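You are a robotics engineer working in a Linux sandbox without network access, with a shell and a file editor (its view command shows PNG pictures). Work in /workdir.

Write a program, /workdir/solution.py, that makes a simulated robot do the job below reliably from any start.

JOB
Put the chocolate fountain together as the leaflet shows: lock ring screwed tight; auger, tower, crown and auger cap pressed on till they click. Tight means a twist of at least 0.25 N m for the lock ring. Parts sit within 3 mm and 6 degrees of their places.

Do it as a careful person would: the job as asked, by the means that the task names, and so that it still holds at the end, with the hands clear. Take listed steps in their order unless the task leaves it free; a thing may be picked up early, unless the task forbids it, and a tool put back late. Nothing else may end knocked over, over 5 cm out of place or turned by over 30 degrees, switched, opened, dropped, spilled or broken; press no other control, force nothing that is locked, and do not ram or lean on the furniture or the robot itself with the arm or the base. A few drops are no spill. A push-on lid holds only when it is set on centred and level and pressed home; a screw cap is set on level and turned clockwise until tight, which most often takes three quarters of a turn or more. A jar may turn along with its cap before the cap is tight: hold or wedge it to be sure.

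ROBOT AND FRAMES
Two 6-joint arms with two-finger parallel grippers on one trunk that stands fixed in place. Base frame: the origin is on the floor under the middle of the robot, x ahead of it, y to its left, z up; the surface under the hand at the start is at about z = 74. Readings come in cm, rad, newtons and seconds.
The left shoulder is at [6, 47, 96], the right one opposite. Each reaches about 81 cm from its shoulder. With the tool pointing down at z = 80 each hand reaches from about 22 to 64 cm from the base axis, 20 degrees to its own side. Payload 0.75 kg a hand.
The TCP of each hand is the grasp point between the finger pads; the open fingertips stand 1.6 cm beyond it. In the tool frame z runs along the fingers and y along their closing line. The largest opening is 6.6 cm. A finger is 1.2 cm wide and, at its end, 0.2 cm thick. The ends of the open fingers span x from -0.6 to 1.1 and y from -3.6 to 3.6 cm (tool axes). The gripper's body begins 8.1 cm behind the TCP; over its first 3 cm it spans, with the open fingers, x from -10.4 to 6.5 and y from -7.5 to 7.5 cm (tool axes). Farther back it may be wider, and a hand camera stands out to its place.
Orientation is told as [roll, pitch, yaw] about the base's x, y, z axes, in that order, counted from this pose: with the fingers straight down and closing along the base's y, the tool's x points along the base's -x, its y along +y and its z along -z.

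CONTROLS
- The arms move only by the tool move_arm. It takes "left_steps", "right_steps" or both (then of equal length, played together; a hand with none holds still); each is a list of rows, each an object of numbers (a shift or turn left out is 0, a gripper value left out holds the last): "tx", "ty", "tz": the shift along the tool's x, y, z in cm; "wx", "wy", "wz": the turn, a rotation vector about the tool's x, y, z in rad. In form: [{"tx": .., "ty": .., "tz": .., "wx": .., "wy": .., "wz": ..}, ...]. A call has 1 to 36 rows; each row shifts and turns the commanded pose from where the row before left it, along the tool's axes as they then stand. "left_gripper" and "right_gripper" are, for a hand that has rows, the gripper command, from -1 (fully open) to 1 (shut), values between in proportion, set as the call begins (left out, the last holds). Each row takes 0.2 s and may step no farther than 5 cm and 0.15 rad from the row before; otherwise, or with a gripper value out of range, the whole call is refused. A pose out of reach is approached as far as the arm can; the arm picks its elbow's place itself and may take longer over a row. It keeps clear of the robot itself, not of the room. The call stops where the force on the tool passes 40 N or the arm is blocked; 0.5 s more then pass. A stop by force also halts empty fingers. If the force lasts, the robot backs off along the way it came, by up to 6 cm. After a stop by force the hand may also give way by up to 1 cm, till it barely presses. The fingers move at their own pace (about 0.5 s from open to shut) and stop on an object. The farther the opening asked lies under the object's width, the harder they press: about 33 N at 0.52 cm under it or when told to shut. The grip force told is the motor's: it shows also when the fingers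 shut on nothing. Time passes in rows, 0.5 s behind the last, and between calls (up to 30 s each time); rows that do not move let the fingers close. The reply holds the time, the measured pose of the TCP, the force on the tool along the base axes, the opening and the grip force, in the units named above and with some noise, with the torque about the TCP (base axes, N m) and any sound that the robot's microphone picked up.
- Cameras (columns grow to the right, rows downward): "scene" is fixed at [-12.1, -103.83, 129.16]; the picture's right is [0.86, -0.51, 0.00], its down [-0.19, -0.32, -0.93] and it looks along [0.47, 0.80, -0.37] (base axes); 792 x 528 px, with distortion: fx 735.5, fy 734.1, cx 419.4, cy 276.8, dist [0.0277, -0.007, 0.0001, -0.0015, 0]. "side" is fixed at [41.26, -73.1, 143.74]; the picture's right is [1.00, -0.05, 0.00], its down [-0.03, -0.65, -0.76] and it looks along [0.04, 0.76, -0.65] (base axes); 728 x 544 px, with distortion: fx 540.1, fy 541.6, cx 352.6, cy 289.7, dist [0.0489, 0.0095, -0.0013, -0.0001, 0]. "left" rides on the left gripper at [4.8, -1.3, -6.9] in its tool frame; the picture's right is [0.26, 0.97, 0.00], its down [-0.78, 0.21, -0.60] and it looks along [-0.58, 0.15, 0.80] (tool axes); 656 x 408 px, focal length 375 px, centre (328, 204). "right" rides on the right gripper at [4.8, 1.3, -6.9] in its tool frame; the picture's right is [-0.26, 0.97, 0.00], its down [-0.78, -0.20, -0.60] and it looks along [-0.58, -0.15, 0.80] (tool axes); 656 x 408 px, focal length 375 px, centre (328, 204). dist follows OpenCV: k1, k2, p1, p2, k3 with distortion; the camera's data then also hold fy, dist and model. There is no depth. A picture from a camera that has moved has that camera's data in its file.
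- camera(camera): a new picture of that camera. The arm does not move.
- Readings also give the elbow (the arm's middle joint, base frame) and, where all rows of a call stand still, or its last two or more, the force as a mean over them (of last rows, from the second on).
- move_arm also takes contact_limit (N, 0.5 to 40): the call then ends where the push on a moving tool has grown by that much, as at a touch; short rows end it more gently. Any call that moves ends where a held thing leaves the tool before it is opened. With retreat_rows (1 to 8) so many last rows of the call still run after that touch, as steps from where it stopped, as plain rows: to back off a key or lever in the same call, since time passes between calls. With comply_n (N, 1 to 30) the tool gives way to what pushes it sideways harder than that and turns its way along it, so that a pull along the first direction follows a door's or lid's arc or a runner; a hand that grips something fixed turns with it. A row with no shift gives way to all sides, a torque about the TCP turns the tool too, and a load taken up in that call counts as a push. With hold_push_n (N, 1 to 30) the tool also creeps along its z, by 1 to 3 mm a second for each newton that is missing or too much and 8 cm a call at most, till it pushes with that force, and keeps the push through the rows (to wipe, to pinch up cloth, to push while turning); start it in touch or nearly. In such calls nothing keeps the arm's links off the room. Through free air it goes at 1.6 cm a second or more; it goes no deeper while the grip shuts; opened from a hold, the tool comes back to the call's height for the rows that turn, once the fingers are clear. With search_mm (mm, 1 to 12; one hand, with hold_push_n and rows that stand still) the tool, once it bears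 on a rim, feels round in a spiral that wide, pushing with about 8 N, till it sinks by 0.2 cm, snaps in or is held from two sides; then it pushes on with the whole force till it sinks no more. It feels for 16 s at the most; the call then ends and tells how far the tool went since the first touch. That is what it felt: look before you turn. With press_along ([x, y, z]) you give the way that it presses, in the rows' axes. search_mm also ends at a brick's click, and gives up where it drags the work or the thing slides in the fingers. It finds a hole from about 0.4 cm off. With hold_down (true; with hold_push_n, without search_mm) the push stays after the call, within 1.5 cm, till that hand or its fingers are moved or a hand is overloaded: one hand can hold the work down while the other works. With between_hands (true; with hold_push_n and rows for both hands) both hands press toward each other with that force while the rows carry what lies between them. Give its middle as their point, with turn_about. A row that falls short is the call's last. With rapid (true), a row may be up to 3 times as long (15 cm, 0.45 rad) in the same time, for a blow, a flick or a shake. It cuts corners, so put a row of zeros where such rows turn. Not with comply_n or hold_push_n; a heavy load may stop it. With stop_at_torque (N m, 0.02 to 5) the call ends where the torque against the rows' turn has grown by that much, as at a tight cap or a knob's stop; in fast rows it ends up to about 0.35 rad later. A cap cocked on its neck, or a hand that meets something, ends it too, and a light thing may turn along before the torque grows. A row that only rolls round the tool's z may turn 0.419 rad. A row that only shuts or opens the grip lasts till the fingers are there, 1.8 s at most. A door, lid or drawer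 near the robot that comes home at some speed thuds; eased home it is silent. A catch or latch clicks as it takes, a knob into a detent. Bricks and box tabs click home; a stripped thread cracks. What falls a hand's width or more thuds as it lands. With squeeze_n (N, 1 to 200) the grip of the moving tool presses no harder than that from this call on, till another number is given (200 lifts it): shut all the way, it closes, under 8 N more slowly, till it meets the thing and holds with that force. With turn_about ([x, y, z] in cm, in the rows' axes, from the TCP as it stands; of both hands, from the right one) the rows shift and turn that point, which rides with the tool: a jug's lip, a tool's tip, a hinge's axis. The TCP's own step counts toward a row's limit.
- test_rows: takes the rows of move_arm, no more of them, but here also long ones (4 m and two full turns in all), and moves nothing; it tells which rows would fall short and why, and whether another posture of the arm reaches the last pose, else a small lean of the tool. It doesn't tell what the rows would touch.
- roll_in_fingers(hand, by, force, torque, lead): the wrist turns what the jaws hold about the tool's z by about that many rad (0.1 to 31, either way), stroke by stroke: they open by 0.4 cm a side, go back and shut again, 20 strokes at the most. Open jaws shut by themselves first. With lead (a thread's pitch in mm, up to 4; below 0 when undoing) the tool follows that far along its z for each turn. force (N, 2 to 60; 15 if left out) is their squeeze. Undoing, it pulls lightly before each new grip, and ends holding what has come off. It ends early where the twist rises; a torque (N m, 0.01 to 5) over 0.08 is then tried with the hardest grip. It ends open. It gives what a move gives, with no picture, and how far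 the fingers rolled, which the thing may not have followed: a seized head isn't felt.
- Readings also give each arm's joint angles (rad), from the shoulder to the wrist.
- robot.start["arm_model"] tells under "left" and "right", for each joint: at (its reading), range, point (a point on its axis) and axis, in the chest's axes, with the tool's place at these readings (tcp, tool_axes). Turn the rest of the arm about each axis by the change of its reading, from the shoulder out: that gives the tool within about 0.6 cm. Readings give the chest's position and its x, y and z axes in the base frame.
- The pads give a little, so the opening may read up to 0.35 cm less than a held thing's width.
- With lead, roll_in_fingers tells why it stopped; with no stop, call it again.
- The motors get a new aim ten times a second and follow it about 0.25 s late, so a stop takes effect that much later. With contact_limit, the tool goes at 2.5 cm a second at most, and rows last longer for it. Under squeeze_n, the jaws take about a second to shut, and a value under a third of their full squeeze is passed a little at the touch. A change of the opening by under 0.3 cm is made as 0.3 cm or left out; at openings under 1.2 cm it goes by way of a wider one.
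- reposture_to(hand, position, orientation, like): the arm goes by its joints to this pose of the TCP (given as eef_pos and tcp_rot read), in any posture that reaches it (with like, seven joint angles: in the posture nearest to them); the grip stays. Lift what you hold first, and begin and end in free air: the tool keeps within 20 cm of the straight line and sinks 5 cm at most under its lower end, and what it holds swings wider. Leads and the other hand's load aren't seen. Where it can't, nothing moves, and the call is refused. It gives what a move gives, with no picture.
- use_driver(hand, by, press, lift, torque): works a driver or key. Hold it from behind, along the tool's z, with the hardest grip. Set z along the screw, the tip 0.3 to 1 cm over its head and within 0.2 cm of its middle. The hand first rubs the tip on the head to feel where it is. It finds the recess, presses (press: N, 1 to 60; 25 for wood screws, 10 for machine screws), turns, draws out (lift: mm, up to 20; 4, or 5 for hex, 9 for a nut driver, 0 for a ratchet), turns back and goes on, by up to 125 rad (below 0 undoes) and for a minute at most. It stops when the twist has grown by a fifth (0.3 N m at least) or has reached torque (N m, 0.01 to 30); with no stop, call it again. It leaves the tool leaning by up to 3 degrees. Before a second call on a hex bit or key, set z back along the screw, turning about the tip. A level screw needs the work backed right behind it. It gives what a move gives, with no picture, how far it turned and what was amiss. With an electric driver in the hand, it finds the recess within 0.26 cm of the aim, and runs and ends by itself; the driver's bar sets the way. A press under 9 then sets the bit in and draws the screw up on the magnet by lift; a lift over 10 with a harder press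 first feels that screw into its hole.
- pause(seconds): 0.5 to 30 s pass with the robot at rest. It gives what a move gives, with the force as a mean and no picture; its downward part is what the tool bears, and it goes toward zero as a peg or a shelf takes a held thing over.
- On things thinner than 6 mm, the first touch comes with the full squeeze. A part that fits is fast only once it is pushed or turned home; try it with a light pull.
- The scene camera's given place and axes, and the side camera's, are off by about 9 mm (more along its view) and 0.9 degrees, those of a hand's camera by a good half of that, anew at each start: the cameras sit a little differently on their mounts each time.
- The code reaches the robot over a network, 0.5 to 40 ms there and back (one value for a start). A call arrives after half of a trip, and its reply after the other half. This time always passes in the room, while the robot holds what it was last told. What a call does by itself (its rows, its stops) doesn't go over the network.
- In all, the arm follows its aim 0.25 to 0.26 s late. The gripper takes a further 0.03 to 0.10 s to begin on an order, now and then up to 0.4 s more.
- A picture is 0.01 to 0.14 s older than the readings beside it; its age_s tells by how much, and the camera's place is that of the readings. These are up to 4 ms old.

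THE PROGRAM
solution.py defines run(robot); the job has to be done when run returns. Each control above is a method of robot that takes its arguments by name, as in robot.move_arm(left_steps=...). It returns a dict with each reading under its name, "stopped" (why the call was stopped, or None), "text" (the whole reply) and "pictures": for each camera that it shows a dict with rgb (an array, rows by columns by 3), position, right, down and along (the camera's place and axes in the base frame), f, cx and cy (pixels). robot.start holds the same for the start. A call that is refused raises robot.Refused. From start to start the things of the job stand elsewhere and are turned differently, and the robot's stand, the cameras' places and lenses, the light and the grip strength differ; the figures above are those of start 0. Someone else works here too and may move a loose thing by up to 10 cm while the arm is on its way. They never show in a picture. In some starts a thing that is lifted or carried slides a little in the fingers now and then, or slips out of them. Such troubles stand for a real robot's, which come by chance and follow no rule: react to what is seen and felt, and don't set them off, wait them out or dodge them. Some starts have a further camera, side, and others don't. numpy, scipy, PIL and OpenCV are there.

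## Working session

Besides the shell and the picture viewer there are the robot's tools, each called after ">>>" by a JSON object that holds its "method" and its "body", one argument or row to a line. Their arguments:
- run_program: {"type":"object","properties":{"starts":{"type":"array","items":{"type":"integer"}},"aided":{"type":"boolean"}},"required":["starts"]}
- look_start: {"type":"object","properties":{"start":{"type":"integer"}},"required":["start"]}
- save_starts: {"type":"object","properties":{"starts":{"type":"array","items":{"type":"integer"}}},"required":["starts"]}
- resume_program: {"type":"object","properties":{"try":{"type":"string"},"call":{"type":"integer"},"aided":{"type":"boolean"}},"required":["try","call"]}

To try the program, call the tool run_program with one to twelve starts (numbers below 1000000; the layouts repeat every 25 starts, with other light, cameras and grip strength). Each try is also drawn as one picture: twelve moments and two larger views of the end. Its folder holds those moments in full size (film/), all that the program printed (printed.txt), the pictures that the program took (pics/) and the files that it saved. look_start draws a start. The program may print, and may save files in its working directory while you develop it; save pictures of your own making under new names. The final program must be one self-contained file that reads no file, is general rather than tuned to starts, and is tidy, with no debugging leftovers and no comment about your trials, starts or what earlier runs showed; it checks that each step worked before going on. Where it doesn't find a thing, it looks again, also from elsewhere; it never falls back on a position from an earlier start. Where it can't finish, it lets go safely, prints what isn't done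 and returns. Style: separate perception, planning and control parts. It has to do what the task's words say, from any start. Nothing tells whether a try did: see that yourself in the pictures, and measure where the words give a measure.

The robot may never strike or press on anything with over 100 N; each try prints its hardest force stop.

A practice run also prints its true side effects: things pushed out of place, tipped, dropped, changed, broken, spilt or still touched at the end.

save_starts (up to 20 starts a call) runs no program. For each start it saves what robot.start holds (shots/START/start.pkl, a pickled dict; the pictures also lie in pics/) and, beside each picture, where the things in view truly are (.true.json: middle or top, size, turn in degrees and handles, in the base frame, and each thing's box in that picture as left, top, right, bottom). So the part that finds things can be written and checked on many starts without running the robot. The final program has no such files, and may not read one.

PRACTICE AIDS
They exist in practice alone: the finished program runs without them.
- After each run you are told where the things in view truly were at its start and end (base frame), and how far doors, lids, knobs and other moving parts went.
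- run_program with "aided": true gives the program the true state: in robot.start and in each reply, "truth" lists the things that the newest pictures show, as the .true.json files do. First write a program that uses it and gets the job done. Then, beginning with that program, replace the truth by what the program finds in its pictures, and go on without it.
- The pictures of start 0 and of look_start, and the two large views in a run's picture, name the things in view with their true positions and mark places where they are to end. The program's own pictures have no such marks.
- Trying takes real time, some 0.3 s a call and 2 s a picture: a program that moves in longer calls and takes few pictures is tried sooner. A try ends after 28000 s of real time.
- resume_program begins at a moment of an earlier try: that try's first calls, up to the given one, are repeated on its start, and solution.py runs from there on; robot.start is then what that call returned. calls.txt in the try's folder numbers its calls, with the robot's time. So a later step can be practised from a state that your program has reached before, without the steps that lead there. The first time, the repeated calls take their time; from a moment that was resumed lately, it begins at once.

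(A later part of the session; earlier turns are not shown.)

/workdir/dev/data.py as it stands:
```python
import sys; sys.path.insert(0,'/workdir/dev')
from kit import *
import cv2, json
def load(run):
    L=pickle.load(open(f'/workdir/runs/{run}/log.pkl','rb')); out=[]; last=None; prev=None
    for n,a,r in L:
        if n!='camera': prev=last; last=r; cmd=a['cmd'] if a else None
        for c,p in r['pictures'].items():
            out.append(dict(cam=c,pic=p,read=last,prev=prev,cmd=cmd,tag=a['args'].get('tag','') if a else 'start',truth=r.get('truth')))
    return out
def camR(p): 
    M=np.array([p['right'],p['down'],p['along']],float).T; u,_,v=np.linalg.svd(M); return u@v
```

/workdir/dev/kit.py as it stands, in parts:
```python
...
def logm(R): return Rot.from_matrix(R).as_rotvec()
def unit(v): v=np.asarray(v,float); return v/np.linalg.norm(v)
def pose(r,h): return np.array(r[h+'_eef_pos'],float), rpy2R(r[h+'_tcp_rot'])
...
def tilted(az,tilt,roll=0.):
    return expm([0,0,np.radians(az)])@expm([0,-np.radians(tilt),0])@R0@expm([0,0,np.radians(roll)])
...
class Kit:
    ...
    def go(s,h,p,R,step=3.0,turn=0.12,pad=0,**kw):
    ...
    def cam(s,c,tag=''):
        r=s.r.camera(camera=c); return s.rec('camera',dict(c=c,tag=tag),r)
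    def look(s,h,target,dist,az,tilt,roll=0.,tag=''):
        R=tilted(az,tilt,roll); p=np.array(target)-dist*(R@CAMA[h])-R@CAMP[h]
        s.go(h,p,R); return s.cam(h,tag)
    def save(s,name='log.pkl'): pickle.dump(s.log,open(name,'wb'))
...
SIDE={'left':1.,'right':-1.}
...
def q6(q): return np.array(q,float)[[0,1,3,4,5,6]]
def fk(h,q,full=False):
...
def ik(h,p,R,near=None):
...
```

```bash
cd /workdir/dev && cat > kin1.py <<'E'
from vis import *
G,M=pickle.load(open('fingers.pkl','rb'))
V,profs,worlds=pickle.load(open('bundle.pkl','rb'))
np.set_printoptions(linewidth=200,suppress=True,precision=2)
def jac(h,q,pt):
    p,R,P,A=fk(h,q,True); return np.vstack([np.cross(A,pt-P).T,A.T])
for st,h in((0,'left'),(0,'right'),(2,'left')):
    print(st,h)
    for d in V:
        if d['st']!=st or d['cam']!=h or d['run'][2]=='4': continue
        q=q6(d['read'][h+'_joint angles']); J=jac(h,q,d['c0']); e=np.r_[d['c']-d['c0'],logm(d['R']@d['R0'].T)]
        dq=np.linalg.solve(J,e); C=np.linalg.inv(J.T@d['H']@J)
        qc=ik(h,*d['cmd'][h],near=q)
        print(np.degrees(q).round(0),'dq',np.degrees(dq),'sd',np.degrees(np.sqrt(np.diag(C))).max().round(2),'read-cmd',np.degrees(q-qc), round(d['q'],1))
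E
python3 kin1.py
```

```text
0 left
[ 34.  -6. 119.  24.  42. -47.] dq [ 1.16  0.38 -0.06 -3.08 -0.31  1.89] sd 0.17 read-cmd [-0.43 -0.62  0.4   0.37 -0.25 -0.47] 0.8
[ 56.   8. 102. -13.  47.  29.] dq [ 0.74  0.79 -0.3  -2.3  -0.14  0.6 ] sd 0.13 read-cmd [-0.5  -0.62  0.8   0.04 -0.15 -0.3 ] 0.9
[ 36.  30.  69.  -4. 101. -11.] dq [ 0.84  0.09  0.45 -2.16 -0.64  0.87] sd 0.14 read-cmd [ 0.12 -0.14  0.23  0.3  -0.33  0.39] 0.9
[ 46.  24.  65.   0.  99. -13.] dq [ 0.77  0.52 -0.01 -2.39 -0.1   0.89] sd 0.24 read-cmd [-0.14  0.95  0.82 -0.22  0.02  0.22] 0.9
[ 31.  36.  42.  -3. 107. -72.] dq [ 1.08  0.15  0.43 -2.21 -0.25  1.25] sd 0.41 read-cmd [-0.07  0.17 -0.53  0.09  0.63  0.28] 0.9
[ 16.  -8. 106.   2.  80. -58.] dq [ 1.32  0.44 -0.03 -2.4  -0.31  1.18] sd 0.17 read-cmd [ 0.27  0.89 -0.72  0.33 -0.11 -0.57] 0.8
[56. 23. 77. -1. 77. 39.] dq [ 0.76  0.52 -0.06 -2.42 -0.24  0.56] sd 0.16 read-cmd [-0.02 -0.97  1.77 -0.34 -0.8  -0.07] 0.9
[ 54.  40.  50.   1. 106.  17.] dq [ 0.8   0.33  0.25 -2.39 -0.44  0.86] sd 0.21 read-cmd [ 0.33 -0.05 -0.06 -0.18  0.16  0.68] 0.9
[ 49.   3. 107. -12.  62.  88.] dq [ 0.71  0.57 -0.04 -2.32 -0.16  0.45] sd 0.21 read-cmd [ 0.21  0.81 -0.29 -0.05 -0.19 -0.06] 0.8
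[ 46.  48.  34.  -2. 103. -16.] dq [ 0.84  0.47 -0.01 -2.34 -0.18  1.05] sd 0.36 read-cmd [ 0.06  0.15 -0.44 -0.    0.29  0.43] 0.9
[ 45.  27.  54.  -0. 102.  -9.] dq [ 0.89  0.55 -0.23 -2.29 -0.14  0.79] sd 0.28 read-cmd [ 0.45  1.68 -1.15 -0.12  0.41  0.19] 0.9
[ 19.   9.  92.  -7.  92. -69.] dq [ 0.75  0.09  0.42 -1.98 -0.53  0.93] sd 0.28 read-cmd [ 0.4   0.71 -0.31  0.47  0.34  0.61] 0.9
[ 40.   9. 100.   2.  76. -21.] dq [ 0.92  0.32  0.18 -2.45 -0.34  0.92] sd 0.14 read-cmd [-0.17 -0.73 -0.03 -0.31  0.38 -0.25] 0.9
[ 33.   5. 112.  25.  47. -58.] dq [ 1.18  0.56 -0.21 -2.84 -0.2   1.58] sd 0.12 read-cmd [ 0.83  0.6  -0.53 -0.81  0.13  1.13] 0.8
[ 28.  10.  81.  -6. 102. -75.] dq [ 1.11  0.29  0.22 -2.09 -0.38  1.22] sd 0.22 read-cmd [ 0.07 -0.5   0.47  0.77 -0.11  0.26] 0.9
[ 51.  45.  42.  -3. 104.  23.] dq [ 0.76  0.26  0.28 -2.48 -0.29  0.53] sd 0.33 read-cmd [-0.39 -0.33  0.41 -0.07  0.34 -0.53] 0.9
[ 15.   5. 112.  45.  53. -89.] dq [ 1.41  0.06  0.08 -2.64 -0.84  1.3 ] sd 0.12 read-cmd [ 0.4   0.34 -0.01 -0.21 -0.34  0.54] 0.8
[ 36.  26.  78.   6. 100.  45.] dq [ 0.75  0.12  0.37 -2.29 -0.45  0.6 ] sd 0.19 read-cmd [-0.21 -0.08 -0.29 -0.06  0.3  -0.46] 0.9
[ 79.   7. 114. -54.  53. 100.] dq [ 0.18  0.59 -0.23 -2.13 -0.26  0.27] sd 0.14 read-cmd [-0.08 -0.29 -0.69  0.49  0.67 -0.5 ] 0.8
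[58. 15. 90. -1. 75. 30.] dq [ 0.86  0.44  0.14 -2.63 -0.59  0.99] sd 0.14 read-cmd [ 0.35 -0.06  0.1  -0.67  0.03  0.33] 0.8
[ 42. -10. 109.   0.  78.  28.] dq [ 0.86  0.61 -0.01 -2.26 -0.4   0.8 ] sd 0.18 read-cmd [ 0.34  0.56 -0.   -0.11 -0.46  0.08] 0.8
[ 45.  -9. 122.  -3.  55. -27.] dq [ 0.93  0.63 -0.13 -2.48 -0.19  1.1 ] sd 0.1 read-cmd [-0.12 -0.58  0.03  0.04 -0.17  0.48] 0.8
0 right
[ 32.  15. 100.  37.  51. -74.] dq [-0.11  1.13 -1.4  -0.54  2.44  0.82] sd 0.13 read-cmd [-0.23 -0.89  0.99 -0.32  0.2   0.58] 0.9
[62. 11. 94. -2. 73. 77.] dq [-0.63  0.48 -0.14 -0.52  1.35 -0.09] sd 0.14 read-cmd [-0.04 -0.51  0.45 -0.47 -0.01 -0.11] 0.9
[37. 19. 78.  2. 93.  1.] dq [-0.21  0.58 -0.23 -0.43  1.23  0.75] sd 0.17 read-cmd [ 0.15 -0.96  1.36  0.5  -0.5   0.56] 0.9
[ 57.   5. 108.  -6.  35.  10.] dq [-0.78  1.04 -1.19  0.98  2.29 -1.2 ] sd 0.2 read-cmd [-0.36  0.71 -0.55  0.21  0.59 -0.31] 0.9
[ 12. -23. 134.  20.  57. -82.] dq [ 0.08  1.74 -0.74  0.05  0.95  0.15] sd 0.12 read-cmd [-0.11  0.5  -0.32  0.85 -0.15 -0.47] 0.9
[ 52.  26.  73. -13.  72.  90.] dq [-0.51  0.54 -0.35 -0.34  1.35 -0.16] sd 0.2 read-cmd [-0.16 -0.37  0.66  0.05 -0.15 -0.17] 0.9
[ 46.  13. 104.  18.  29. -27.] dq [-0.47  1.16 -1.41  0.25  2.42 -0.2 ] sd 0.18 read-cmd [ 0.25  0.75 -0.46  0.27  0.19 -0.09] 0.8
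[ 56.   5. 104.  -1.  77.  38.] dq [-0.72  0.7  -0.35 -0.63  1.18 -0.28] sd 0.11 read-cmd [-0.39  0.26  0.9  -0.04 -0.59 -0.44] 0.9
[ 37.  43.  37.  -2. 105. -12.] dq [-0.22  1.26 -1.69 -0.38  2.27  0.26] sd 0.69 read-cmd [ 0.13 -0.01 -0.06  0.76  0.21  0.61] 0.9
[ 35.  12.  92.  28.  60. -63.] dq [-0.18  1.37 -1.69 -0.55  2.58  0.64] sd 0.15 read-cmd [ 0.24  1.09 -0.62 -0.26  0.18  0.59] 0.9
[ 19. -25. 143.  30.  46. -65.] dq [-0.26  2.01 -0.99  0.51  1.32 -0.72] sd 0.15 read-cmd [ 0.32  0.74 -0.09  1.32 -0.69 -1.07] 0.9
[39. 32. 64. -0. 88. 17.] dq [-0.66  1.16 -1.56  0.05  2.34 -0.24] sd 0.44 read-cmd [-0.2  -0.75  1.29  0.59 -0.67 -0.41] 0.9
[ 47.   8. 100.   9.  56. -29.] dq [-0.52  1.16 -1.26 -0.12  2.24  0.03] sd 0.12 read-cmd [-0.49  0.77 -0.68 -0.13  0.55  0.39] 0.9
[ 42.   4. 103.  -0.  75. -35.] dq [-0.55  0.97 -0.68 -0.17  1.4  -0.16] sd 0.14 read-cmd [ 0.29  0.68 -0.12  0.36 -0.79  0.62] 0.9
[37. 12. 95.  9. 60.  4.] dq [-0.26  1.07 -1.03 -0.27  2.11  0.09] sd 0.17 read-cmd [ 0.16 -0.17  0.14  0.53  0.2  -0.66] 0.9
[ 82.  24.  90. -48.  54.  87.] dq [-0.98  0.17 -0.24  0.01  1.02 -0.23] sd 0.14 read-cmd [-0.03 -0.83  1.11  0.07 -0.15 -0.07] 0.9
[ 34.   5. 107.  -4.  79. -62.] dq [-0.6   1.   -0.64 -0.14  1.3   0.07] sd 0.17 read-cmd [-0.02 -0.56  0.46  0.77 -0.31  0.16] 0.8
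[ 38.  41.  48.   6. 106.   1.] dq [-0.19  0.62 -0.51 -0.61  1.71  0.21] sd 0.39 read-cmd [-0.42 -0.31  0.57  0.04 -0.37 -0.38] 0.8
[ 56.  47.  27.   2. 102.   2.] dq [-0.37  1.66 -2.96 -0.24  3.3   0.22] sd 0.57 read-cmd [-0.34  1.18 -1.96  0.1   0.71 -0.06] 0.9
[ 30.   7.  97.   2.  92. -43.] dq [-0.46  1.12 -0.89 -0.29  1.6   0.13] sd 0.13 read-cmd [-0.23  0.47 -0.39  0.69 -0.2  -0.16] 0.9
[ 37.  17.  86.  -2.  83. -17.] dq [-0.49  0.71 -0.56 -0.24  1.64 -0.08] sd 0.12 read-cmd [-0.51 -0.61  0.25  0.59  0.54 -0.54] 0.9
[ 46.  20.  82.   5.  61. -39.] dq [-0.39  1.06 -1.37 -0.32  2.61  0.34] sd 0.12 read-cmd [-0.42 -0.61  0.54  0.04  0.53  0.23] 0.8
2 left
[ 41.  22.  78.  -0.  72. -31.] dq [-0.52  0.32  0.14  1.08  0.31 -0.65] sd 0.11 read-cmd [-0.21 -0.31  0.67  0.12  0.21  0.32] 0.9
[50. 13. 81. -1. 82. 16.] dq [-0.56  0.23  0.45  1.06 -0.07 -0.85] sd 0.29 read-cmd [-0.43  0.77 -0.57 -0.28  0.15 -0.51] 0.9
[  2.  -9. 124.  -3.  73. -48.] dq [-1.    0.56 -0.09  1.66  0.2  -1.3 ] sd 0.13 read-cmd [ 0.17  0.01 -0.14  0.83 -0.28 -0.09] 0.9
[ 43.  17.  78.   1.  85. -19.] dq [-0.49  0.29  0.26  1.07  0.18 -0.69] sd 0.16 read-cmd [-0.28 -0.82  1.03  0.13 -0.07 -0.32] 0.9
[ 46.  41.  46.  -0.  94. -22.] dq [-0.44  0.04  0.67  0.98 -0.03 -0.7 ] sd 0.25 read-cmd [-0.35  0.29 -0.22  0.02  0.35  0.26] 0.9
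[ 21.   4.  97.  -5. 103.   6.] dq [-1.13  0.03  0.31  1.36  0.17 -1.44] sd 0.34 read-cmd [ 0.06  0.93 -1.11  0.49  0.24 -0.5 ] 0.9
[ 39.  17.  84.   1.  72. -15.] dq [-0.51  0.32  0.16  1.01  0.19 -0.64] sd 0.1 read-cmd [-0.24 -0.36  0.31 -0.13  0.65  0.62] 0.9
[ 20.   3. 119.  52.  42. -87.] dq [-0.39  0.61 -0.56  1.43  0.62 -0.82] sd 0.15 read-cmd [ 0.19  0.7  -0.48 -0.57  0.12  0.49] 0.8
[ 12.  -4. 115.   7.  78.  47.] dq [-1.03  0.22  0.21  1.52  0.19 -1.39] sd 0.25 read-cmd [ 0.36 -0.78  1.06  0.51 -0.37 -0.77] 0.9
[ 37.  20.  85.   9.  65. -20.] dq [-0.54  0.42 -0.08  1.15  0.36 -0.65] sd 0.09 read-cmd [-0.35 -0.53  0.99 -0.23 -0.03  0.69] 0.9
[49. 13. 97. -6. 60.  9.] dq [-0.68  0.53 -0.06  1.12  0.22 -0.89] sd 0.13 read-cmd [-0.38  0.65 -0.26  0.25  0.04 -0.65] 0.9
[ 24. -20. 130.  -0.  72.  34.] dq [-1.02  0.51 -0.02  1.28  0.2  -1.38] sd 0.31 read-cmd [ 0.63 -0.01 -0.31  0.34 -0.25 -0.34] 0.8
[ 33.  39.  50.   6.  83. -54.] dq [-0.53  0.39 -0.19  1.24  0.56 -0.76] sd 0.15 read-cmd [-0.38  0.3  -0.2  -0.    0.35  0.77] 0.9
[47. 24. 79. -0. 78. 18.] dq [-0.68  0.37  0.09  1.11  0.27 -0.97] sd 0.21 read-cmd [-0.22  1.3  -0.99 -0.2   0.31 -0.39] 0.9
[ 51. -13. 128. -26.  60. 131.] dq [-1.05  0.22  0.19  0.98  0.21 -1.05] sd 0.22 read-cmd [-0.54  0.51 -0.8   0.31 -0.05 -0.81] 0.9
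[55. 10. 99. -5. 53. 48.] dq [-0.7   0.54 -0.04  0.91  0.32 -0.72] sd 0.17 read-cmd [-0.36 -0.23  0.47 -0.42 -0.02  0.07] 0.9
[61. 35. 61. -7. 76. 75.] dq [-0.68  0.23  0.52  0.95  0.1  -0.96] sd 0.31 read-cmd [-0.24  0.04  0.08 -0.26  0.21 -0.71] 0.9
[ 13.  -2. 103.  -6.  99. -11.] dq [-1.25  0.18  0.16  1.52  0.17 -1.53] sd 0.44 read-cmd [ 0.04  0.59 -0.2   0.74 -0.43  0.45] 1.0
[ 38.  28.  72.   0.  84. -41.] dq [-0.51  0.26  0.2   1.13  0.28 -0.64] sd 0.19 read-cmd [-0.23  0.21 -0.51  0.01  0.79  0.29] 0.9
[ 39.  49.  16. -10. 125. -58.] dq [-0.52 -2.35  5.44  1.49 -2.25 -0.24] sd 3.31 read-cmd [-0.51  1.13 -1.88  0.3   0.93 -0.12] 0.9
[ 21.  -8. 108.   2.  88.  31.] dq [-0.91  0.22  0.12  1.31  0.22 -1.29] sd 0.3 read-cmd [-0.01  0.75 -0.65  0.27  0.13 -1.25] 0.9
[ 17.  -6. 132.  61.  34. -91.] dq [-0.44  0.7  -0.64  1.45  0.64 -0.84] sd 0.23 read-cmd [ 0.04 -0.33 -0.31  0.18  0.21 -0.29] 0.8
```

```bash
cd /workdir/dev && cat > kin2.py <<'E'
from vis import *
G,M=pickle.load(open('fingers.pkl','rb'))
V,profs,worlds=pickle.load(open('bundle.pkl','rb'))
np.set_printoptions(linewidth=220,suppress=True,precision=2)
def skew(v): return np.array([[0,-v[2],v[1]],[v[2],0,-v[0]],[-v[1],v[0],0]])
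def feats(d):
    h=d['cam']; q=q6(d['read'][h+'_joint angles']); p,R,P,A=fk(h,q,True); c=d['c0']
    J=np.vstack([np.cross(A,c-P).T,A.T]); F={}
    F['off']=(J,.03)
    F['base_t']=(np.eye(6)[:,:3],.3)
    F['base_r']=(np.vstack([-skew(c-P[0]),np.eye(3)])[:,:2],.005)
    F['mount_t']=(np.vstack([R,np.zeros((3,3))]),.1)
    F['mount_r']=(np.vstack([np.zeros((3,3)),R]),.002)
    F['links']=(np.array([np.r_[unit(P[2]-P[1]),0,0,0],np.r_[unit(P[4]-P[2]),0,0,0]]).T,.2)
    coms=[(1,(P[1]+P[2])/2+(P[2]-P[1])*.2,.8),(3,P[2]+(P[4]-P[2])*.45,.7),(5,P[4]+R[:,2]*9-R[:,0]*1.5,.8)]
    tau=np.array([sum(m*9.81*np.cross(cm-P[j],[0,0,-1.])@A[j]/100 for k,cm,m in coms if k>=j) for j in range(6)])
    F['sag']=((J*tau)[:,1:],.01)
    F['lash_g']=((J*np.tanh(tau/.05))[:,3:],.003)
    qp=q6(d['prev'][h+'_joint angles']); F['lash_m']=(J*np.tanh((q-qp)/.01),.003)
    qc=ik(h,*d['cmd'][h],near=q); F['pull']=(J*(0*q if qc is None else np.clip(qc-q,-.02,.02)),.3)
    F['cyc']=(np.hstack([J*np.sin(q),J*np.cos(q)]),.004)
    tw=[np.cross(A[j],A[j+1]) if j in(0,2,3,4) else unit(P[2]-P[1]) for j in range(5)]
    F['twist']=(np.array([np.r_[np.cross(t,c-P[j+1]),t] for j,t in enumerate(tw)]).T,.004)
    pf,Rf=fk(h,q); pm,Rm=pose(d['read'],h); w=logm(Rm@Rf.T); d['eefk']=np.r_[pm-pf+np.cross(w,c-pm),w]
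    F['eefk']=(d['eefk'][:,None],1.)
    return F
for d in V: d['Ft']=feats(d); d['e']=np.r_[d['c']-d['c0'],logm(d['R']@d['R0'].T)]
def fit(use,show=False,slack=(.03,.001)):
    tot=0; RR=[]
    for st in(0,2,25):
        for h in SIDE:
            D=[d for d in V if d['st']==st and d['cam']==h and d['q']>.7]
            Js=[np.hstack([d['Ft'][k][0]*d['Ft'][k][1] for k in use]) for d in D]
            Ws=[np.linalg.inv(np.linalg.inv(d['H']*.5+1e-6*np.eye(6))+np.diag([slack[0]**2]*3+[slack[1]**2]*3)) for d in D]
            H=np.eye(Js[0].shape[1])+sum(J.T@W@J for J,W in zip(Js,Ws)); x=np.linalg.solve(H,sum(J.T@W@d['e'] for J,W,d in zip(Js,Ws,D)))
            rs=[d['e']-J@x for J,d in zip(Js,D)]
            tot+=sum(r@W@r-np.linalg.slogdet(W)[1] for r,W in zip(rs,Ws))+x@x+np.linalg.slogdet(H)[1]
            RR+=[r for r,d in zip(rs,D) if np.trace(np.linalg.inv(d['H'])[3:,3:])<.003**2]
            if show:
                i=0; print(st,h,end=' ')
                for k in use:
                    n=D[0]['Ft'][k][0].shape[1]; s=D[0]['Ft'][k][1]; print(k,x[i:i+n]*s*(57.3 if s<.05 else 1),end=' '); i+=n
                print()
    RR=np.array(RR); return tot,RR[:,:3].std(0)*10,np.degrees(RR[:,3:].std(0)),len(RR)
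if __name__=='__main__':
    use=['off']
    print(use,fit(use))
    for _ in range(8):
        r=sorted((fit(use+[k])[0],k) for k in V[0]['Ft'] if k not in use); use.append(r[0][1]); print(use,fit(use))
    fit(use[:6],True)
    for s in((.01,.0005),(.02,.0005),(.02,.001),(.04,.001),(.04,.002)): print(s,fit(use,slack=s))
E
python3 kin2.py
```

```text
['off'] (np.float64(-2623.688411730452), array([1.48, 1.26, 1.16]), array([0.15, 0.24, 0.13]), 133)
['off', 'base_t'] (np.float64(-5573.1857207724615), array([0.94, 0.79, 0.79]), array([0.14, 0.17, 0.13]), 133)
['off', 'base_t', 'base_r'] (np.float64(-6065.316314669532), array([0.81, 0.76, 0.67]), array([0.13, 0.14, 0.12]), 133)
['off', 'base_t', 'base_r', 'mount_t'] (np.float64(-6485.744247614766), array([0.63, 0.48, 0.49]), array([0.12, 0.13, 0.11]), 133)
['off', 'base_t', 'base_r', 'mount_t', 'pull'] (np.float64(-6664.206921049646), array([0.59, 0.42, 0.47]), array([0.1 , 0.12, 0.09]), 133)
['off', 'base_t', 'base_r', 'mount_t', 'pull', 'mount_r'] (np.float64(-6674.629438752642), array([0.59, 0.41, 0.45]), array([0.1 , 0.11, 0.09]), 133)
['off', 'base_t', 'base_r', 'mount_t', 'pull', 'mount_r', 'cyc'] (np.float64(-6674.037476302843), array([0.55, 0.39, 0.41]), array([0.09, 0.1 , 0.09]), 133)
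['off', 'base_t', 'base_r', 'mount_t', 'pull', 'mount_r', 'cyc', 'eefk'] (np.float64(-6664.537515698328), array([0.55, 0.39, 0.41]), array([0.09, 0.11, 0.08]), 133)
['off', 'base_t', 'base_r', 'mount_t', 'pull', 'mount_r', 'cyc', 'eefk', 'links'] (np.float64(-6652.917013797634), array([0.54, 0.39, 0.4 ]), array([0.09, 0.1 , 0.08]), 133)
0 left off [ 0.72  0.1   0.23 -2.11 -0.09  0.67] base_t [ 0.08 -0.12  0.02] base_r [ 0.18 -0.2 ] mount_t [-0.06  0.03  0.19] pull [-0.07 -0.04 -0.1  -0.22 -0.18 -0.24] mount_r [ 0.05  0.02 -0.  ] 
0 right off [ 0.17 -0.31 -0.06 -0.47  2.04  0.74] base_t [ 0.6  -0.03 -0.06] base_r [-0.08  0.26] mount_t [-0.06 -0.01  0.27] pull [ 0.1  -0.01 -0.02 -0.26 -0.23 -0.21] mount_r [0.01 0.04 0.01] 
2 left off [-0.52  0.71 -0.18  1.42  0.7  -0.78] base_t [0.05 0.16 0.06] base_r [-0.06 -0.6 ] mount_t [-0.09  0.02  0.31] pull [-0.03 -0.01 -0.05 -0.08 -0.06 -0.11] mount_r [ 0.07 -0.04  0.  ] 
2 right off [-1.1   0.58 -0.01  3.16 -1.46 -1.33] base_t [-0.51 -0.22  0.03] base_r [ 0.08 -0.6 ] mount_t [-0.04  0.    0.21] pull [-0.02 -0.02 -0.05 -0.08 -0.14 -0.07] mount_r [-0.01 -0.05 -0.01] 
25 left off [ 0.61  0.13  0.11 -2.08  0.04  0.49] base_t [ 0.01 -0.15 -0.02] base_r [ 0.27 -0.26] mount_t [-0.06  0.    0.19] pull [ 0.   -0.01 -0.02 -0.09 -0.01 -0.11] mount_r [ 0.1  -0.09 -0.  ] 
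25 right off [ 0.19  0.03 -0.65 -0.41  2.33  0.65] base_t [ 0.53 -0.15 -0.26] base_r [-0.1   0.18] mount_t [-0.05 -0.    0.15] pull [-0.03 -0.01  0.   -0.1  -0.05 -0.06] mount_r [-0.1   0.04  0.  ] 
(0.01, 0.0005) (np.float64(-5064.196421873943), array([0.58, 0.41, 0.43]), array([0.09, 0.11, 0.08]), 133)
(0.02, 0.0005) (np.float64(-6019.2865791559325), array([0.57, 0.4 , 0.42]), array([0.09, 0.11, 0.08]), 133)
(0.02, 0.001) (np.float64(-6478.634351339165), array([0.54, 0.39, 0.41]), array([0.09, 0.11, 0.08]), 133)
(0.04, 0.001) (np.float64(-6693.69707166667), array([0.55, 0.4 , 0.41]), array([0.09, 0.1 , 0.08]), 133)
(0.04, 0.002) (np.float64(-6689.814962928021), array([0.53, 0.39, 0.39]), array([0.1 , 0.11, 0.08]), 133)
```

```bash
cd /workdir && cat > dev/e4.py <<'E'
import io,contextlib
def run(robot):
    k=Kit(robot); out=[]
    with contextlib.redirect_stdout(io.StringIO()):
        k.go('right',[30,-45,106],tilted(0,-10))
        h='left'; R=tilted(-42,30); p=np.array([45,8,95.]); k.go(h,p,R); q0=ik(h,p,R)
        def goq(q,tag,**kw):
            r=k.go(h,*fk(h,q),**kw); out.append((tag,q.copy(),q6(r[h+'_joint angles']),pose(r,h),r[h+'_contact_force'],r['t']))
        for j in range(6):
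            for d in [-4,-2,-1,-.5,0,.2,.4,.6,.8,1,1.2,1.,.8,.6,.4,.2,0,-.2,-.4,-.6,-.8,-1,-1.2,-1.4,0]:
                q=q0.copy(); q[j]+=np.radians(d); goq(q,(j,d))
        for i in range(4): goq(q0,('still',i),pad=10)
        rng=np.random.default_rng(0)
        for i in range(30):
            goq(q0+np.radians(rng.choice([-1,1],6)*rng.uniform(2,4,6)),('away',i)); goq(q0,('back',i),n=None) if 0 else goq(q0,('back',i),step=[3,.6,.2][i%3],turn=[.12,.02,.007][i%3])
    pickle.dump(out,open('out.pkl','wb'))
E
cat dev/kit.py dev/e4.py > solution.py
```

```text
(no output)
```

>>> {"method": "run_program", "body": {
  "starts": [0]
}}

```text
start 0: the program ran to its end; ended at 257 s after 218 calls; force stops 0; side effects: none; picture: runs/006_start0/film.png
truly, at the start (base frame, cm): fountain base middle [46.5, 5.0, 79.0], turned -90.0 degrees; fountain basin middle [39.7, 26.5, 76.0], turned -85.0 degrees; sealing ring middle [65.2, 22.1, 74.4], turned 129.0 degrees; large tier middle [36.8, -15.9, 75.8], turned 98.0 degrees; medium tier middle [52.9, -12.1, 75.5], turned -83.0 degrees; small tier middle [33.9, -33.1, 75.3], turned -45.0 degrees; lock ring middle [47.6, 48.0, 74.7], turned -170.0 degrees; auger middle [61.3, 36.9, 82.8], turned 74.0 degrees; fountain tower middle [46.5, -34.2, 76.2], turned -166.0 degrees; fountain crown middle [65.4, -32.5, 75.3], turned -178.0 degrees; auger cap middle [53.7, 20.4, 74.9], turned 37.0 degrees; auger block middle [61.3, 36.9, 74.9], turned -106.0 degrees
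truly, at the end (base frame, cm): fountain base middle [46.5, 5.0, 79.0], turned -90.0 degrees; fountain basin middle [39.7, 26.5, 76.0], turned -85.0 degrees; sealing ring middle [65.2, 22.1, 74.4], turned 129.0 degrees; large tier middle [36.8, -15.9, 75.8], turned 98.0 degrees; medium tier middle [52.9, -12.1, 75.5], turned -83.0 degrees; small tier middle [33.9, -33.1, 75.3], turned -45.0 degrees; lock ring middle [47.6, 48.0, 74.7], turned -170.0 degrees; auger middle [61.3, 36.9, 82.8], turned 74.0 degrees; fountain tower middle [46.5, -34.2, 76.2], turned -166.0 degrees; fountain crown middle [65.4, -32.5, 75.3], turned -178.0 degrees; auger cap middle [53.7, 20.4, 74.9], turned 37.0 degrees; basket slat middle [43.5, -45.7, 76.4], turned 0.0 degrees; basket slat middle [43.5, -48.9, 76.4], turned 0.0 degrees; basket slat middle [43.5, -52.1, 76.4], turned 0.0 degrees; basket slat middle [43.5, -55.3, 76.4], turned 0.0 degrees; fountain leaflet middle [73.8, -5.9, 87.3], turned -85.0 degrees
```

```bash
cd /workdir && python3 -c "
import sys; sys.path.insert(0,'dev')
from data import *
np.set_printoptions(linewidth=220,suppress=True,precision=2)
O=pickle.load(open('runs/006_start0/out.pkl','rb')); q0=O[4][1]; print(np.degrees(q0))
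print(np.array([o[0][1] for o in O[:25]]))
for j in range(6): print(j,np.array([np.degrees(o[2]-q0)[j] for o in O if o[0][0]==j]))
print('others while j=0'); print(np.array([np.degrees(o[2]-q0) for o in O if o[0][0]==0]).T)
for o in O:
    if o[0][0]=='still': print(np.degrees(o[2]-q0))
B=[(O[i-1],o) for i,o in enumerate(O) if o[0][0]=='back']
for s in range(3):
    print('speed',s)
    D=np.array([np.sign(q0-a[1]) for a,b in B[s::3]]); E=np.array([np.degrees(b[2]-q0) for a,b in B[s::3]])
    for j in range(6): print(j,'up',E[D[:,j]>0,j],'down',E[D[:,j]<0,j])
"
```

```text
[45.66 21.82 86.33 -2.74 41.94  5.21]
[-4.  -2.  -1.  -0.5  0.   0.2  0.4  0.6  0.8  1.   1.2  1.   0.8  0.6  0.4  0.2  0.  -0.2 -0.4 -0.6 -0.8 -1.  -1.2 -1.4  0. ]
0 [-3.95 -2.35 -1.26 -0.86 -0.17 -0.06  0.12  0.23  0.52  0.75  1.03  1.03  1.03  0.86  0.63  0.52  0.35  0.06  0.06 -0.17 -0.34 -0.57 -0.74 -1.09 -0.28]
1 [-3.02 -2.39 -1.54 -1.02 -0.22  0.07  0.07  0.3   0.47  0.7   0.76  0.76  0.76  0.76  0.76  0.76  0.76  0.76  0.58  0.58  0.3  -0.05 -0.22 -0.22 -0.22]
2 [-3.94 -2.05 -1.13 -0.56  0.07  0.19  0.19  0.19  0.47  0.65  1.05  1.16  0.88  0.76  0.65  0.47  0.19  0.07 -0.16 -0.44 -0.61 -1.13 -1.53 -1.53 -0.33]
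3 [-3.96 -2.07 -1.27 -0.98 -0.58 -0.58 -0.18 -0.18  0.56  0.56  0.56  0.56  0.62  0.62  0.56  0.56  0.56 -0.58 -0.58 -0.58 -0.76 -1.16 -1.16 -1.39 -0.64]
4 [-3.32 -1.31 -0.45 -0.11  0.46  0.46  0.69  0.98  0.98  1.44  1.44  1.38  1.44  1.78  1.26  0.75  0.75  0.46  0.58  0.06  0.06 -0.34 -0.34 -0.51  0.35]
5 [-3.44 -2.23 -1.2  -0.4   0.17  0.29  0.58  0.58  0.58  0.98  0.98  0.98  0.98  0.58  0.58  0.58  0.46  0.46  0.46 -0.28 -0.28 -0.28 -0.28 -1.09  0.29]
others while j=0
[[-3.95 -2.35 -1.26 -0.86 -0.17 -0.06  0.12  0.23  0.52  0.75  1.03  1.03  1.03  0.86  0.63  0.52  0.35  0.06  0.06 -0.17 -0.34 -0.57 -0.74 -1.09 -0.28]
 [ 0.36  0.3   0.3   0.3   0.3   0.3   0.3   0.3   0.3   0.3   0.3   0.3   0.3   0.3   0.3   0.3   0.3   0.3   0.3   0.3   0.3   0.3   0.3   0.3   0.3 ]
 [-0.61 -0.56 -0.44 -0.56 -0.33 -0.33 -0.21 -0.21 -0.21 -0.21 -0.21 -0.21 -0.21 -0.21 -0.21 -0.21 -0.21 -0.21 -0.21 -0.21 -0.16 -0.16 -0.16 -0.16 -0.04]
 [-0.07 -0.18 -0.18 -0.24 -0.47 -0.47 -0.35 -0.35 -0.35 -0.35 -0.47 -0.35 -0.24 -0.07 -0.07  0.05  0.16 -0.18 -0.58 -0.58 -0.47 -0.35 -0.24 -0.07 -0.07]
 [ 0.29  0.35  0.35  0.29  0.18  0.06 -0.05 -0.05 -0.05  0.06  0.18  0.18  0.29  0.29  0.35  0.35  0.46  0.35  0.18  0.18  0.18  0.29  0.29  0.46  0.18]
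 [ 0.12  0.    0.17  0.17  0.46  0.46  0.46  0.46  0.46  0.46  0.4   0.4   0.29  0.    0.    0.   -0.23  0.12  0.4   0.4   0.4   0.4   0.12  0.12  0.  ]]
[-0.06 -0.1  -0.21 -0.47  0.98  0.29]
[-0.06 -0.1  -0.21 -0.47  0.98  0.29]
[-0.06 -0.1  -0.21 -0.47  0.98  0.29]
[-0.06 -0.1  -0.21 -0.47  0.98  0.29]
speed 0
0 up [-0.17 -0.28 -0.28] down [ 0.46  0.46  0.35  0.35 -0.28 -0.28 -0.17]
1 up [-0.73 -1.13 -0.9   0.07 -0.33 -0.62] down [0.76 1.1  0.58 0.87]
2 up [-0.56  0.19 -0.9  -0.33 -0.44] down [0.25 0.59 1.16 1.28 1.05]
3 up [-0.35 -0.35  0.85  0.85] down [-0.24  0.22  0.33  0.33  0.73  0.73]
4 up [ 0.46  0.18 -0.45 -0.51] down [ 0.58  0.46  0.58  0.29 -0.11  0.46]
5 up [ 0.12 -0.11] down [ 0.69  0.46  0.29  0.   -0.28 -0.91 -1.03 -0.28]
speed 1
0 up [-0.17 -0.57] down [ 0.63  0.46  0.46  0.35  0.06  0.06 -0.28 -0.06]
1 up [-0.33 -0.73 -0.73] down [1.16 0.76 0.7  0.99 0.87 0.87 0.99]
2 up [-0.84  0.07 -0.04 -0.21] down [0.25 0.59 0.76 0.59 0.59 0.59]
3 up [-0.24  0.33  1.25] down [-0.07 -0.24 -0.18  0.33  0.22  0.85  0.85]
4 up [ 0.29 -0.05  0.29  0.35] down [ 0.75  0.29  0.06 -0.11  0.29  0.46]
5 up [ 0.12  0.   -0.51 -0.4  -0.8  -1.2  -1.72 -1.09] down [0.69 0.17]
speed 2
0 up [-0.28 -0.28 -0.17 -0.34 -0.34 -0.46 -0.69 -0.74] down [ 0.06 -0.06]
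1 up [-0.5  -0.62 -0.73 -0.79 -0.73] down [0.87 0.7  0.87 0.76 0.87]
2 up [-0.16 -0.56  0.07  0.07 -0.04  0.36] down [0.36 0.36 0.65 0.76]
3 up [-0.47 -0.47  0.05 -0.24  0.45  0.73  1.36] down [-0.18  0.73  0.96]
4 up [ 0.46  0.35  0.06 -0.05 -0.23] down [ 0.69  0.29  0.58 -0.05  0.35]
5 up [ 0.29  0.12 -0.11  0.17 -1.03 -0.91 -0.91] down [ 0.58 -0.28 -1.43]
```

```bash
cd /workdir && python3 -c "
import sys; sys.path.insert(0,'dev')
from data import *
np.set_printoptions(linewidth=220,suppress=True,precision=2)
O=pickle.load(open('runs/006_start0/out.pkl','rb')); q0=O[4][1]
for j in (1,2,5):
  print('others while j',j); print(np.array([np.degrees(o[2]-q0) for o in O if o[0][0]==j]).T)
  print('cart err'); print(np.array([o[3][0]-fk('left',o[1])[0] for o in O if o[0][0]==j]).T)
  print('force'); print(np.array([o[4] for o in O if o[0][0]==j]).T)
  print(np.diff([o[5] for o in O if o[0][0]==j]))
"
```

```text
others while j 1
[[-0.28 -0.17 -0.17 -0.17 -0.17 -0.17 -0.17 -0.17 -0.17 -0.17 -0.17 -0.17 -0.17 -0.17 -0.17 -0.17 -0.17 -0.17 -0.17 -0.17 -0.17 -0.17 -0.17 -0.17 -0.17]
 [-3.02 -2.39 -1.54 -1.02 -0.22  0.07  0.07  0.3   0.47  0.7   0.76  0.76  0.76  0.76  0.76  0.76  0.76  0.76  0.58  0.58  0.3  -0.05 -0.22 -0.22 -0.22]
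 [-0.04 -0.04 -0.04 -0.04 -0.04 -0.04 -0.04 -0.04 -0.04 -0.04 -0.04 -0.04 -0.04 -0.04 -0.04 -0.04 -0.16 -0.44 -0.44 -0.44 -0.44 -0.44 -0.44 -0.44 -0.44]
 [-0.07 -0.24 -0.35 -0.18 -0.35 -0.35 -0.47 -0.47 -0.47 -0.35 -0.18 -0.07 -0.24 -0.24 -0.18 -0.35 -0.47 -0.47 -0.18 -0.07 -0.07 -0.07 -0.47 -0.47 -0.47]
 [ 0.46  0.46  0.29  0.35  0.69  0.69  0.29  0.18  0.18  0.35  0.46  0.75  0.46  0.58  0.46  0.69  0.75  1.15  0.69  0.69  0.86  0.58  0.75  1.15  0.46]
 [ 0.12  0.    0.29 -0.11  0.12  0.17  0.17  0.29  0.29  0.29  0.12  0.    0.17  0.17  0.    0.12  0.17  0.29  0.   -0.11 -0.11 -0.11  0.17  0.17  0.17]]
cart err
[[ 0.11  0.09  0.13  0.07  0.07  0.04  0.14  0.15  0.18  0.13  0.03 -0.02  0.04  0.04  0.03  0.03  0.07  0.09  0.14  0.11  0.06  0.13  0.18  0.07  0.22]
 [ 0.24  0.26  0.23  0.21  0.33  0.3   0.23  0.21  0.2   0.23  0.23  0.28  0.26  0.27  0.25  0.33  0.31  0.32  0.14  0.16  0.19  0.13  0.2   0.31  0.17]
 [-1.08  0.35  0.47  0.43  0.13  0.05  0.26  0.29  0.32  0.23  0.33  0.11 -0.04 -0.24 -0.43 -0.66 -0.79 -0.82 -0.79 -0.94 -0.9  -0.77 -0.82 -1.09  0.37]]
force
[[ 2.7 -1.9 -1.  -2.3 -4.2 -4.2 -1.6 -2.5 -1.5 -4.  -3.2 -5.8  1.4 -1.3  2.4  0.  -0.4 -1.3  4.9  2.7  4.9  4.8  3.5  1.2  2.1]
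 [-2.1  3.2  1.9  2.4  4.8  6.6  3.1  3.   1.8  5.2  3.8  6.4 -0.7  1.2 -2.   0.3  0.9  2.  -4.2 -3.8 -4.2 -4.4 -3.3 -0.3 -1.5]
 [-2.3  0.   2.5  1.3  0.1  0.2  2.1  0.6  1.8 -0.7  0.4 -0.4 -0.6 -0.6 -0.5 -0.7 -3.  -2.6 -1.5 -3.  -0.7 -2.7 -1.8 -4.3  1.7]]
[0.8 0.9 0.7 0.7 0.8 0.7 0.7 0.8 0.9 0.7 0.8 0.7 0.7 0.8 0.8 0.7 0.8 0.7 0.7 0.7 0.8 0.7 0.8 0.7]
others while j 2
[[-0.17 -0.17 -0.17 -0.17 -0.17 -0.17 -0.17 -0.17 -0.17 -0.17 -0.17 -0.17 -0.17 -0.17 -0.17 -0.17 -0.06 -0.06 -0.06 -0.06 -0.06 -0.06 -0.06 -0.06 -0.06]
 [-0.22 -0.22 -0.22 -0.22 -0.22 -0.22 -0.22 -0.22 -0.22 -0.22 -0.22 -0.22 -0.22 -0.22 -0.22 -0.22 -0.22 -0.22 -0.22 -0.22 -0.22 -0.22 -0.1  -0.1  -0.1 ]
 [-3.94 -2.05 -1.13 -0.56  0.07  0.19  0.19  0.19  0.47  0.65  1.05  1.16  0.88  0.76  0.65  0.47  0.19  0.07 -0.16 -0.44 -0.61 -1.13 -1.53 -1.53 -0.33]
 [-0.07 -0.24 -0.35 -0.35 -0.24 -0.24 -0.24 -0.07 -0.47 -0.47 -0.18 -0.47 -0.47 -0.35 -0.58 -0.58 -0.18  0.22  0.16  0.05 -0.07 -0.18 -0.18 -0.35 -0.64]
 [ 0.75  0.06  0.29  0.46  0.18  0.35  0.35  0.35  0.46  0.29  0.06  0.58  0.69  0.69  0.58  0.58  0.58  0.69  0.69  0.75  0.75  0.75  1.03  0.75  0.29]
 [ 0.12  0.29  0.29  0.29  0.17  0.17  0.17  0.    0.29  0.29  0.12  0.29  0.17  0.12  0.29  0.4   0.17 -0.23 -0.23 -0.11  0.    0.12  0.12  0.29  0.46]]
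cart err
[[-0.02  0.17  0.17  0.11  0.12  0.13  0.17  0.19  0.21  0.25  0.15  0.03  0.03  0.02  0.   -0.01 -0.08 -0.16 -0.17 -0.14 -0.12  0.02  0.01  0.04  0.26]
 [ 0.31  0.19  0.16  0.24  0.21  0.19  0.14  0.05  0.16  0.13  0.1   0.36  0.33  0.36  0.41  0.39  0.28  0.24  0.26  0.28  0.29  0.25  0.23  0.25  0.12]
 [ 0.    0.15  0.24  0.15  0.11  0.14  0.25  0.36  0.31  0.35  0.19 -0.03  0.04 -0.02 -0.1  -0.11 -0.05 -0.1  -0.14 -0.06 -0.08  0.11  0.15  0.1   0.33]]
force
[[-4.   2.9  2.2 -1.3  2.3  0.6  2.6  0.9  2.3  2.   2.1 -2.5 -1.2 -4.6 -1.4 -3.8 -1.6 -4.3 -2.7 -2.7 -3.8 -4.1 -6.5 -1.4  2.9]
 [ 4.4 -2.  -2.3  0.9 -2.5  0.1 -2.9  0.2 -2.  -1.3 -0.6  3.   0.4  5.3  3.2  5.1  1.5  4.6  3.9  4.5  4.4  4.7  6.3  2.3 -1.4]
 [-1.1  2.8  1.2  0.8  0.6  1.3  1.4  0.9  1.5  2.3  0.9 -0.7  0.1 -1.  -0.7 -1.9  1.  -2.  -1.2 -1.1 -0.5 -0.5 -1.4  1.1  2.4]]
[0.8 0.7 0.7 0.7 0.8 0.7 0.7 0.8 0.7 0.7 0.8 0.7 0.7 0.8 0.7 0.7 0.8 0.7 0.7 0.8 0.7 0.7 0.8 0.7]
others while j 5
[[-0.06 -0.06 -0.06 -0.06 -0.06 -0.06 -0.06 -0.06 -0.06 -0.06 -0.06 -0.06 -0.06 -0.06 -0.06 -0.06 -0.06 -0.06 -0.06 -0.06 -0.06 -0.06 -0.06 -0.06 -0.06]
 [-0.1  -0.1  -0.1  -0.1  -0.1  -0.1  -0.1  -0.1  -0.1  -0.1  -0.1  -0.1  -0.1  -0.1  -0.1  -0.1  -0.1  -0.1  -0.1  -0.1  -0.1  -0.1  -0.1  -0.1  -0.1 ]
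 [-0.21 -0.21 -0.21 -0.21 -0.21 -0.21 -0.21 -0.21 -0.21 -0.21 -0.21 -0.21 -0.21 -0.21 -0.21 -0.21 -0.21 -0.21 -0.21 -0.21 -0.21 -0.21 -0.21 -0.21 -0.21]
 [-0.35 -0.07 -0.24 -0.35 -0.35 -0.35 -0.47 -0.47 -0.47 -0.35 -0.24 -0.24 -0.24  0.05  0.05 -0.18 -0.18 -0.18 -0.35 -0.18 -0.07 -0.24 -0.35 -0.24 -0.35]
 [ 0.69  0.58  0.35  0.86  0.69  0.69  0.69  0.69  0.69  0.46  0.46  0.46  0.46  0.35  0.35  0.35  0.35  0.35  0.29  0.75  0.75  0.75  0.75  0.86  0.98]
 [-3.44 -2.23 -1.2  -0.4   0.17  0.29  0.58  0.58  0.58  0.98  0.98  0.98  0.98  0.58  0.58  0.58  0.46  0.46  0.46 -0.28 -0.28 -0.28 -0.28 -1.09  0.29]]
cart err
[[0.06 0.05 0.1  0.04 0.08 0.09 0.09 0.08 0.08 0.08 0.09 0.09 0.09 0.06 0.06 0.1  0.1  0.1  0.11 0.   0.   0.03 0.04 0.   0.01]
 [0.19 0.11 0.11 0.23 0.18 0.19 0.19 0.2  0.2  0.15 0.13 0.13 0.13 0.07 0.07 0.1  0.09 0.09 0.12 0.18 0.18 0.21 0.21 0.22 0.24]
 [0.15 0.17 0.19 0.1  0.13 0.13 0.13 0.14 0.14 0.16 0.18 0.18 0.18 0.18 0.18 0.18 0.18 0.18 0.21 0.12 0.12 0.12 0.12 0.11 0.11]]
force
[[-2.3  0.3  2.7 -2.6 -1.  -1.7 -1.2  0.3  0.   2.   3.2  2.3  1.5  2.5  1.   1.5  2.5  2.1  0.8 -3.4 -4.4 -0.9 -2.  -3.5 -3.2]
 [ 3.8 -0.7 -2.3  3.3  0.6  1.9  2.7  0.3  0.7  0.2 -1.4 -2.  -2.8 -3.1 -1.5 -1.5 -2.3 -0.5 -1.5  3.5  3.2  1.6  2.8  2.7  4. ]
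 [ 0.4  0.   1.6 -0.5  1.1  0.5 -0.6  0.8  0.9  0.9  1.6  0.3  2.1  1.3  0.8  1.3  1.2  1.1  0.5 -0.5 -0.6  0.8  0.4 -0.5 -0.9]]
[0.7 0.8 0.7 0.7 0.8 0.7 0.7 0.8 0.7 0.7 0.8 0.7 0.7 0.8 0.7 0.7 0.8 0.7 0.7 0.7 0.8 0.7 0.7 0.8]
```

```bash
cd /workdir && python3 -c "
import sys; sys.path.insert(0,'dev')
from data import *
np.set_printoptions(linewidth=220,suppress=True,precision=2)
for run in('005_start0','005_start2','005_start25'):
  for h in SIDE:
    X=[];Y=[];Z=[]
    for d in load(run):
        if d['cam']==h and d['tag']=='calib':
            r=d['read']; q=q6(r[h+'_joint angles']); p,R,P,A=fk(h,q,True); qc=ik(h,*d['cmd'][h],near=q)
            tau=np.cross(A,p-P)/100@r[h+'_contact_force']+A@r[h+'_wrist_torque']; X.append(tau); Y.append(np.degrees(qc-q)); Z.append(np.sign(q-q6(d['prev'][h+'_joint angles'])))
    X=np.array(X);Y=np.array(Y);Z=np.array(Z); k=(X*Y).sum(0)/(X*X).sum(0)
    print(run,h,'tau rms',np.sqrt((X*X).mean(0)),'deg/Nm',k,'lag sd',Y.std(0),'resid',(Y-X*k).std(0),'dirlag',(Y*Z).mean(0),'mean',Y.mean(0))
"
```

```text
005_start0 left tau rms [0.34 0.73 2.01 0.17 1.47 0.05] deg/Nm [-0.15 -0.07 -0.15  0.17 -0.03 -6.55] lag sd [0.32 0.65 0.62 0.36 0.36 0.45] resid [0.32 0.65 0.54 0.36 0.36 0.33] dirlag [ 0.27  0.42  0.3   0.14 -0.03  0.34] mean [-0.08 -0.09  0.    0.01 -0.04 -0.11]
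005_start0 right tau rms [0.45 0.78 2.24 0.2  1.46 0.06] deg/Nm [-0.2   0.4  -0.27 -0.91  0.03 -4.51] lag sd [0.26 0.68 0.77 0.43 0.45 0.46] resid [0.26 0.59 0.51 0.41 0.44 0.36] dirlag [ 0.22  0.42  0.41 -0.09  0.27  0.23] mean [ 0.11 -0.03 -0.16 -0.3   0.03  0.05]
005_start2 left tau rms [0.41 0.84 2.4  0.17 1.6  0.07] deg/Nm [-0.15  0.06 -0.16  0.18 -0.09 -5.78] lag sd [0.29 0.59 0.71 0.35 0.34 0.54] resid [0.29 0.58 0.59 0.35 0.32 0.36] dirlag [0.28 0.27 0.35 0.08 0.04 0.44] mean [ 0.15 -0.22  0.18 -0.11 -0.14  0.13]
005_start2 right tau rms [0.34 0.76 2.23 0.19 1.42 0.07] deg/Nm [-0.37  0.09 -0.25 -0.89 -0.03 -4.86] lag sd [0.3  0.54 0.71 0.28 0.39 0.41] resid [0.26 0.53 0.45 0.35 0.4  0.23] dirlag [0.21 0.25 0.48 0.04 0.23 0.37] mean [ 0.1   0.01 -0.14 -0.5  -0.15  0.31]
005_start25 left tau rms [0.27 0.79 1.98 0.15 1.44 0.06] deg/Nm [-0.42 -0.14 -0.13 -0.95 -0.06 -4.93] lag sd [0.29 0.59 0.91 0.4  0.5  0.49] resid [0.27 0.59 0.87 0.38 0.49 0.41] dirlag [ 0.24  0.2   0.32  0.07 -0.01  0.38] mean [-0.13 -0.09 -0.05 -0.05 -0.05 -0.23]
005_start25 right tau rms [0.29 0.75 2.36 0.14 1.63 0.07] deg/Nm [-0.5   0.42 -0.3  -0.82  0.12 -4.82] lag sd [0.27 0.54 0.77 0.29 0.43 0.45] resid [0.24 0.48 0.42 0.27 0.38 0.3 ] dirlag [0.21 0.45 0.66 0.   0.31 0.42] mean [ 0.12  0.19 -0.31 -0.38  0.06  0.29]
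```

```bash
cd /workdir && cat > dev/e5.py <<'E'
import io,contextlib
def run(robot):
    k=Kit(robot); out=[]
    with contextlib.redirect_stdout(io.StringIO()):
        k.go('right',[35,-25,104],tilted(50,30))
        k.go('left',[38,15,104],tilted(0,0))
        k.look('right',(38,15,112),30,70,60,tag='g')
        k.go('left',[38,15,104],tilted(-110,0)); k.cam('right','g'); k.cam('side')
        k.go('left',[38,15,104],tilted(-40,0)); k.cam('right','g'); k.cam('side')
        k.go('left',[38,15,104],tilted(60,0)); k.cam('right','g'); k.cam('side')
        k.go('right',[35,-25,104],tilted(50,30)); k.go('right',[30,-45,106],tilted(0,-10))
        h='left'
        k.go(h,[38,30,104],tilted(0,0)); k.go(h,[38,58,100],tilted(0,0),left_gripper=1)
        for p,R in(([38,58,78],tilted(15,0)),([62,55,78],tilted(5,40))):
            p=np.array(p,float); k.go(h,p+[0,0,6],R); k.go(h,p,R)
            for dz in(1,2,2.5,3,3.5,4,5,6,7,8,6,4,2,0):
                r=k.go(h,p-[0,0,dz],R,pad=2); out.append((k.cmd[h],r))
            k.go(h,p+[0,0,3],R); k.go(h,p,R)
            r=k.go(h,p-[0,0,6],R,step=.3,contact_limit=4); out.append((k.cmd[h],r)); k.cmd[h]=pose(r,h)
            r=k.go(h,k.cmd[h][0]+[0,0,3],k.cmd[h][1]); out.append((k.cmd[h],r))
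            r=k.go(h,k.cmd[h][0]+[0,0,-2.5],k.cmd[h][1]); out.append((k.cmd[h],r))
            r=k.go(h,*k.cmd[h],pad=15,hold_push_n=20,press_along=(R.T@[0,0,-1.]).tolist()); out.append((k.cmd[h],r))
            r=k.go(h,*k.cmd[h],pad=3); out.append((k.cmd[h],r))
            k.cmd[h]=pose(r,h); r=k.go(h,k.cmd[h][0]+[0,0,8],k.cmd[h][1]); out.append((k.cmd[h],r))
    pickle.dump(out,open('out.pkl','wb')); k.save()
E
cat dev/kit.py dev/e5.py > solution.py
```

```text
(no output)
```

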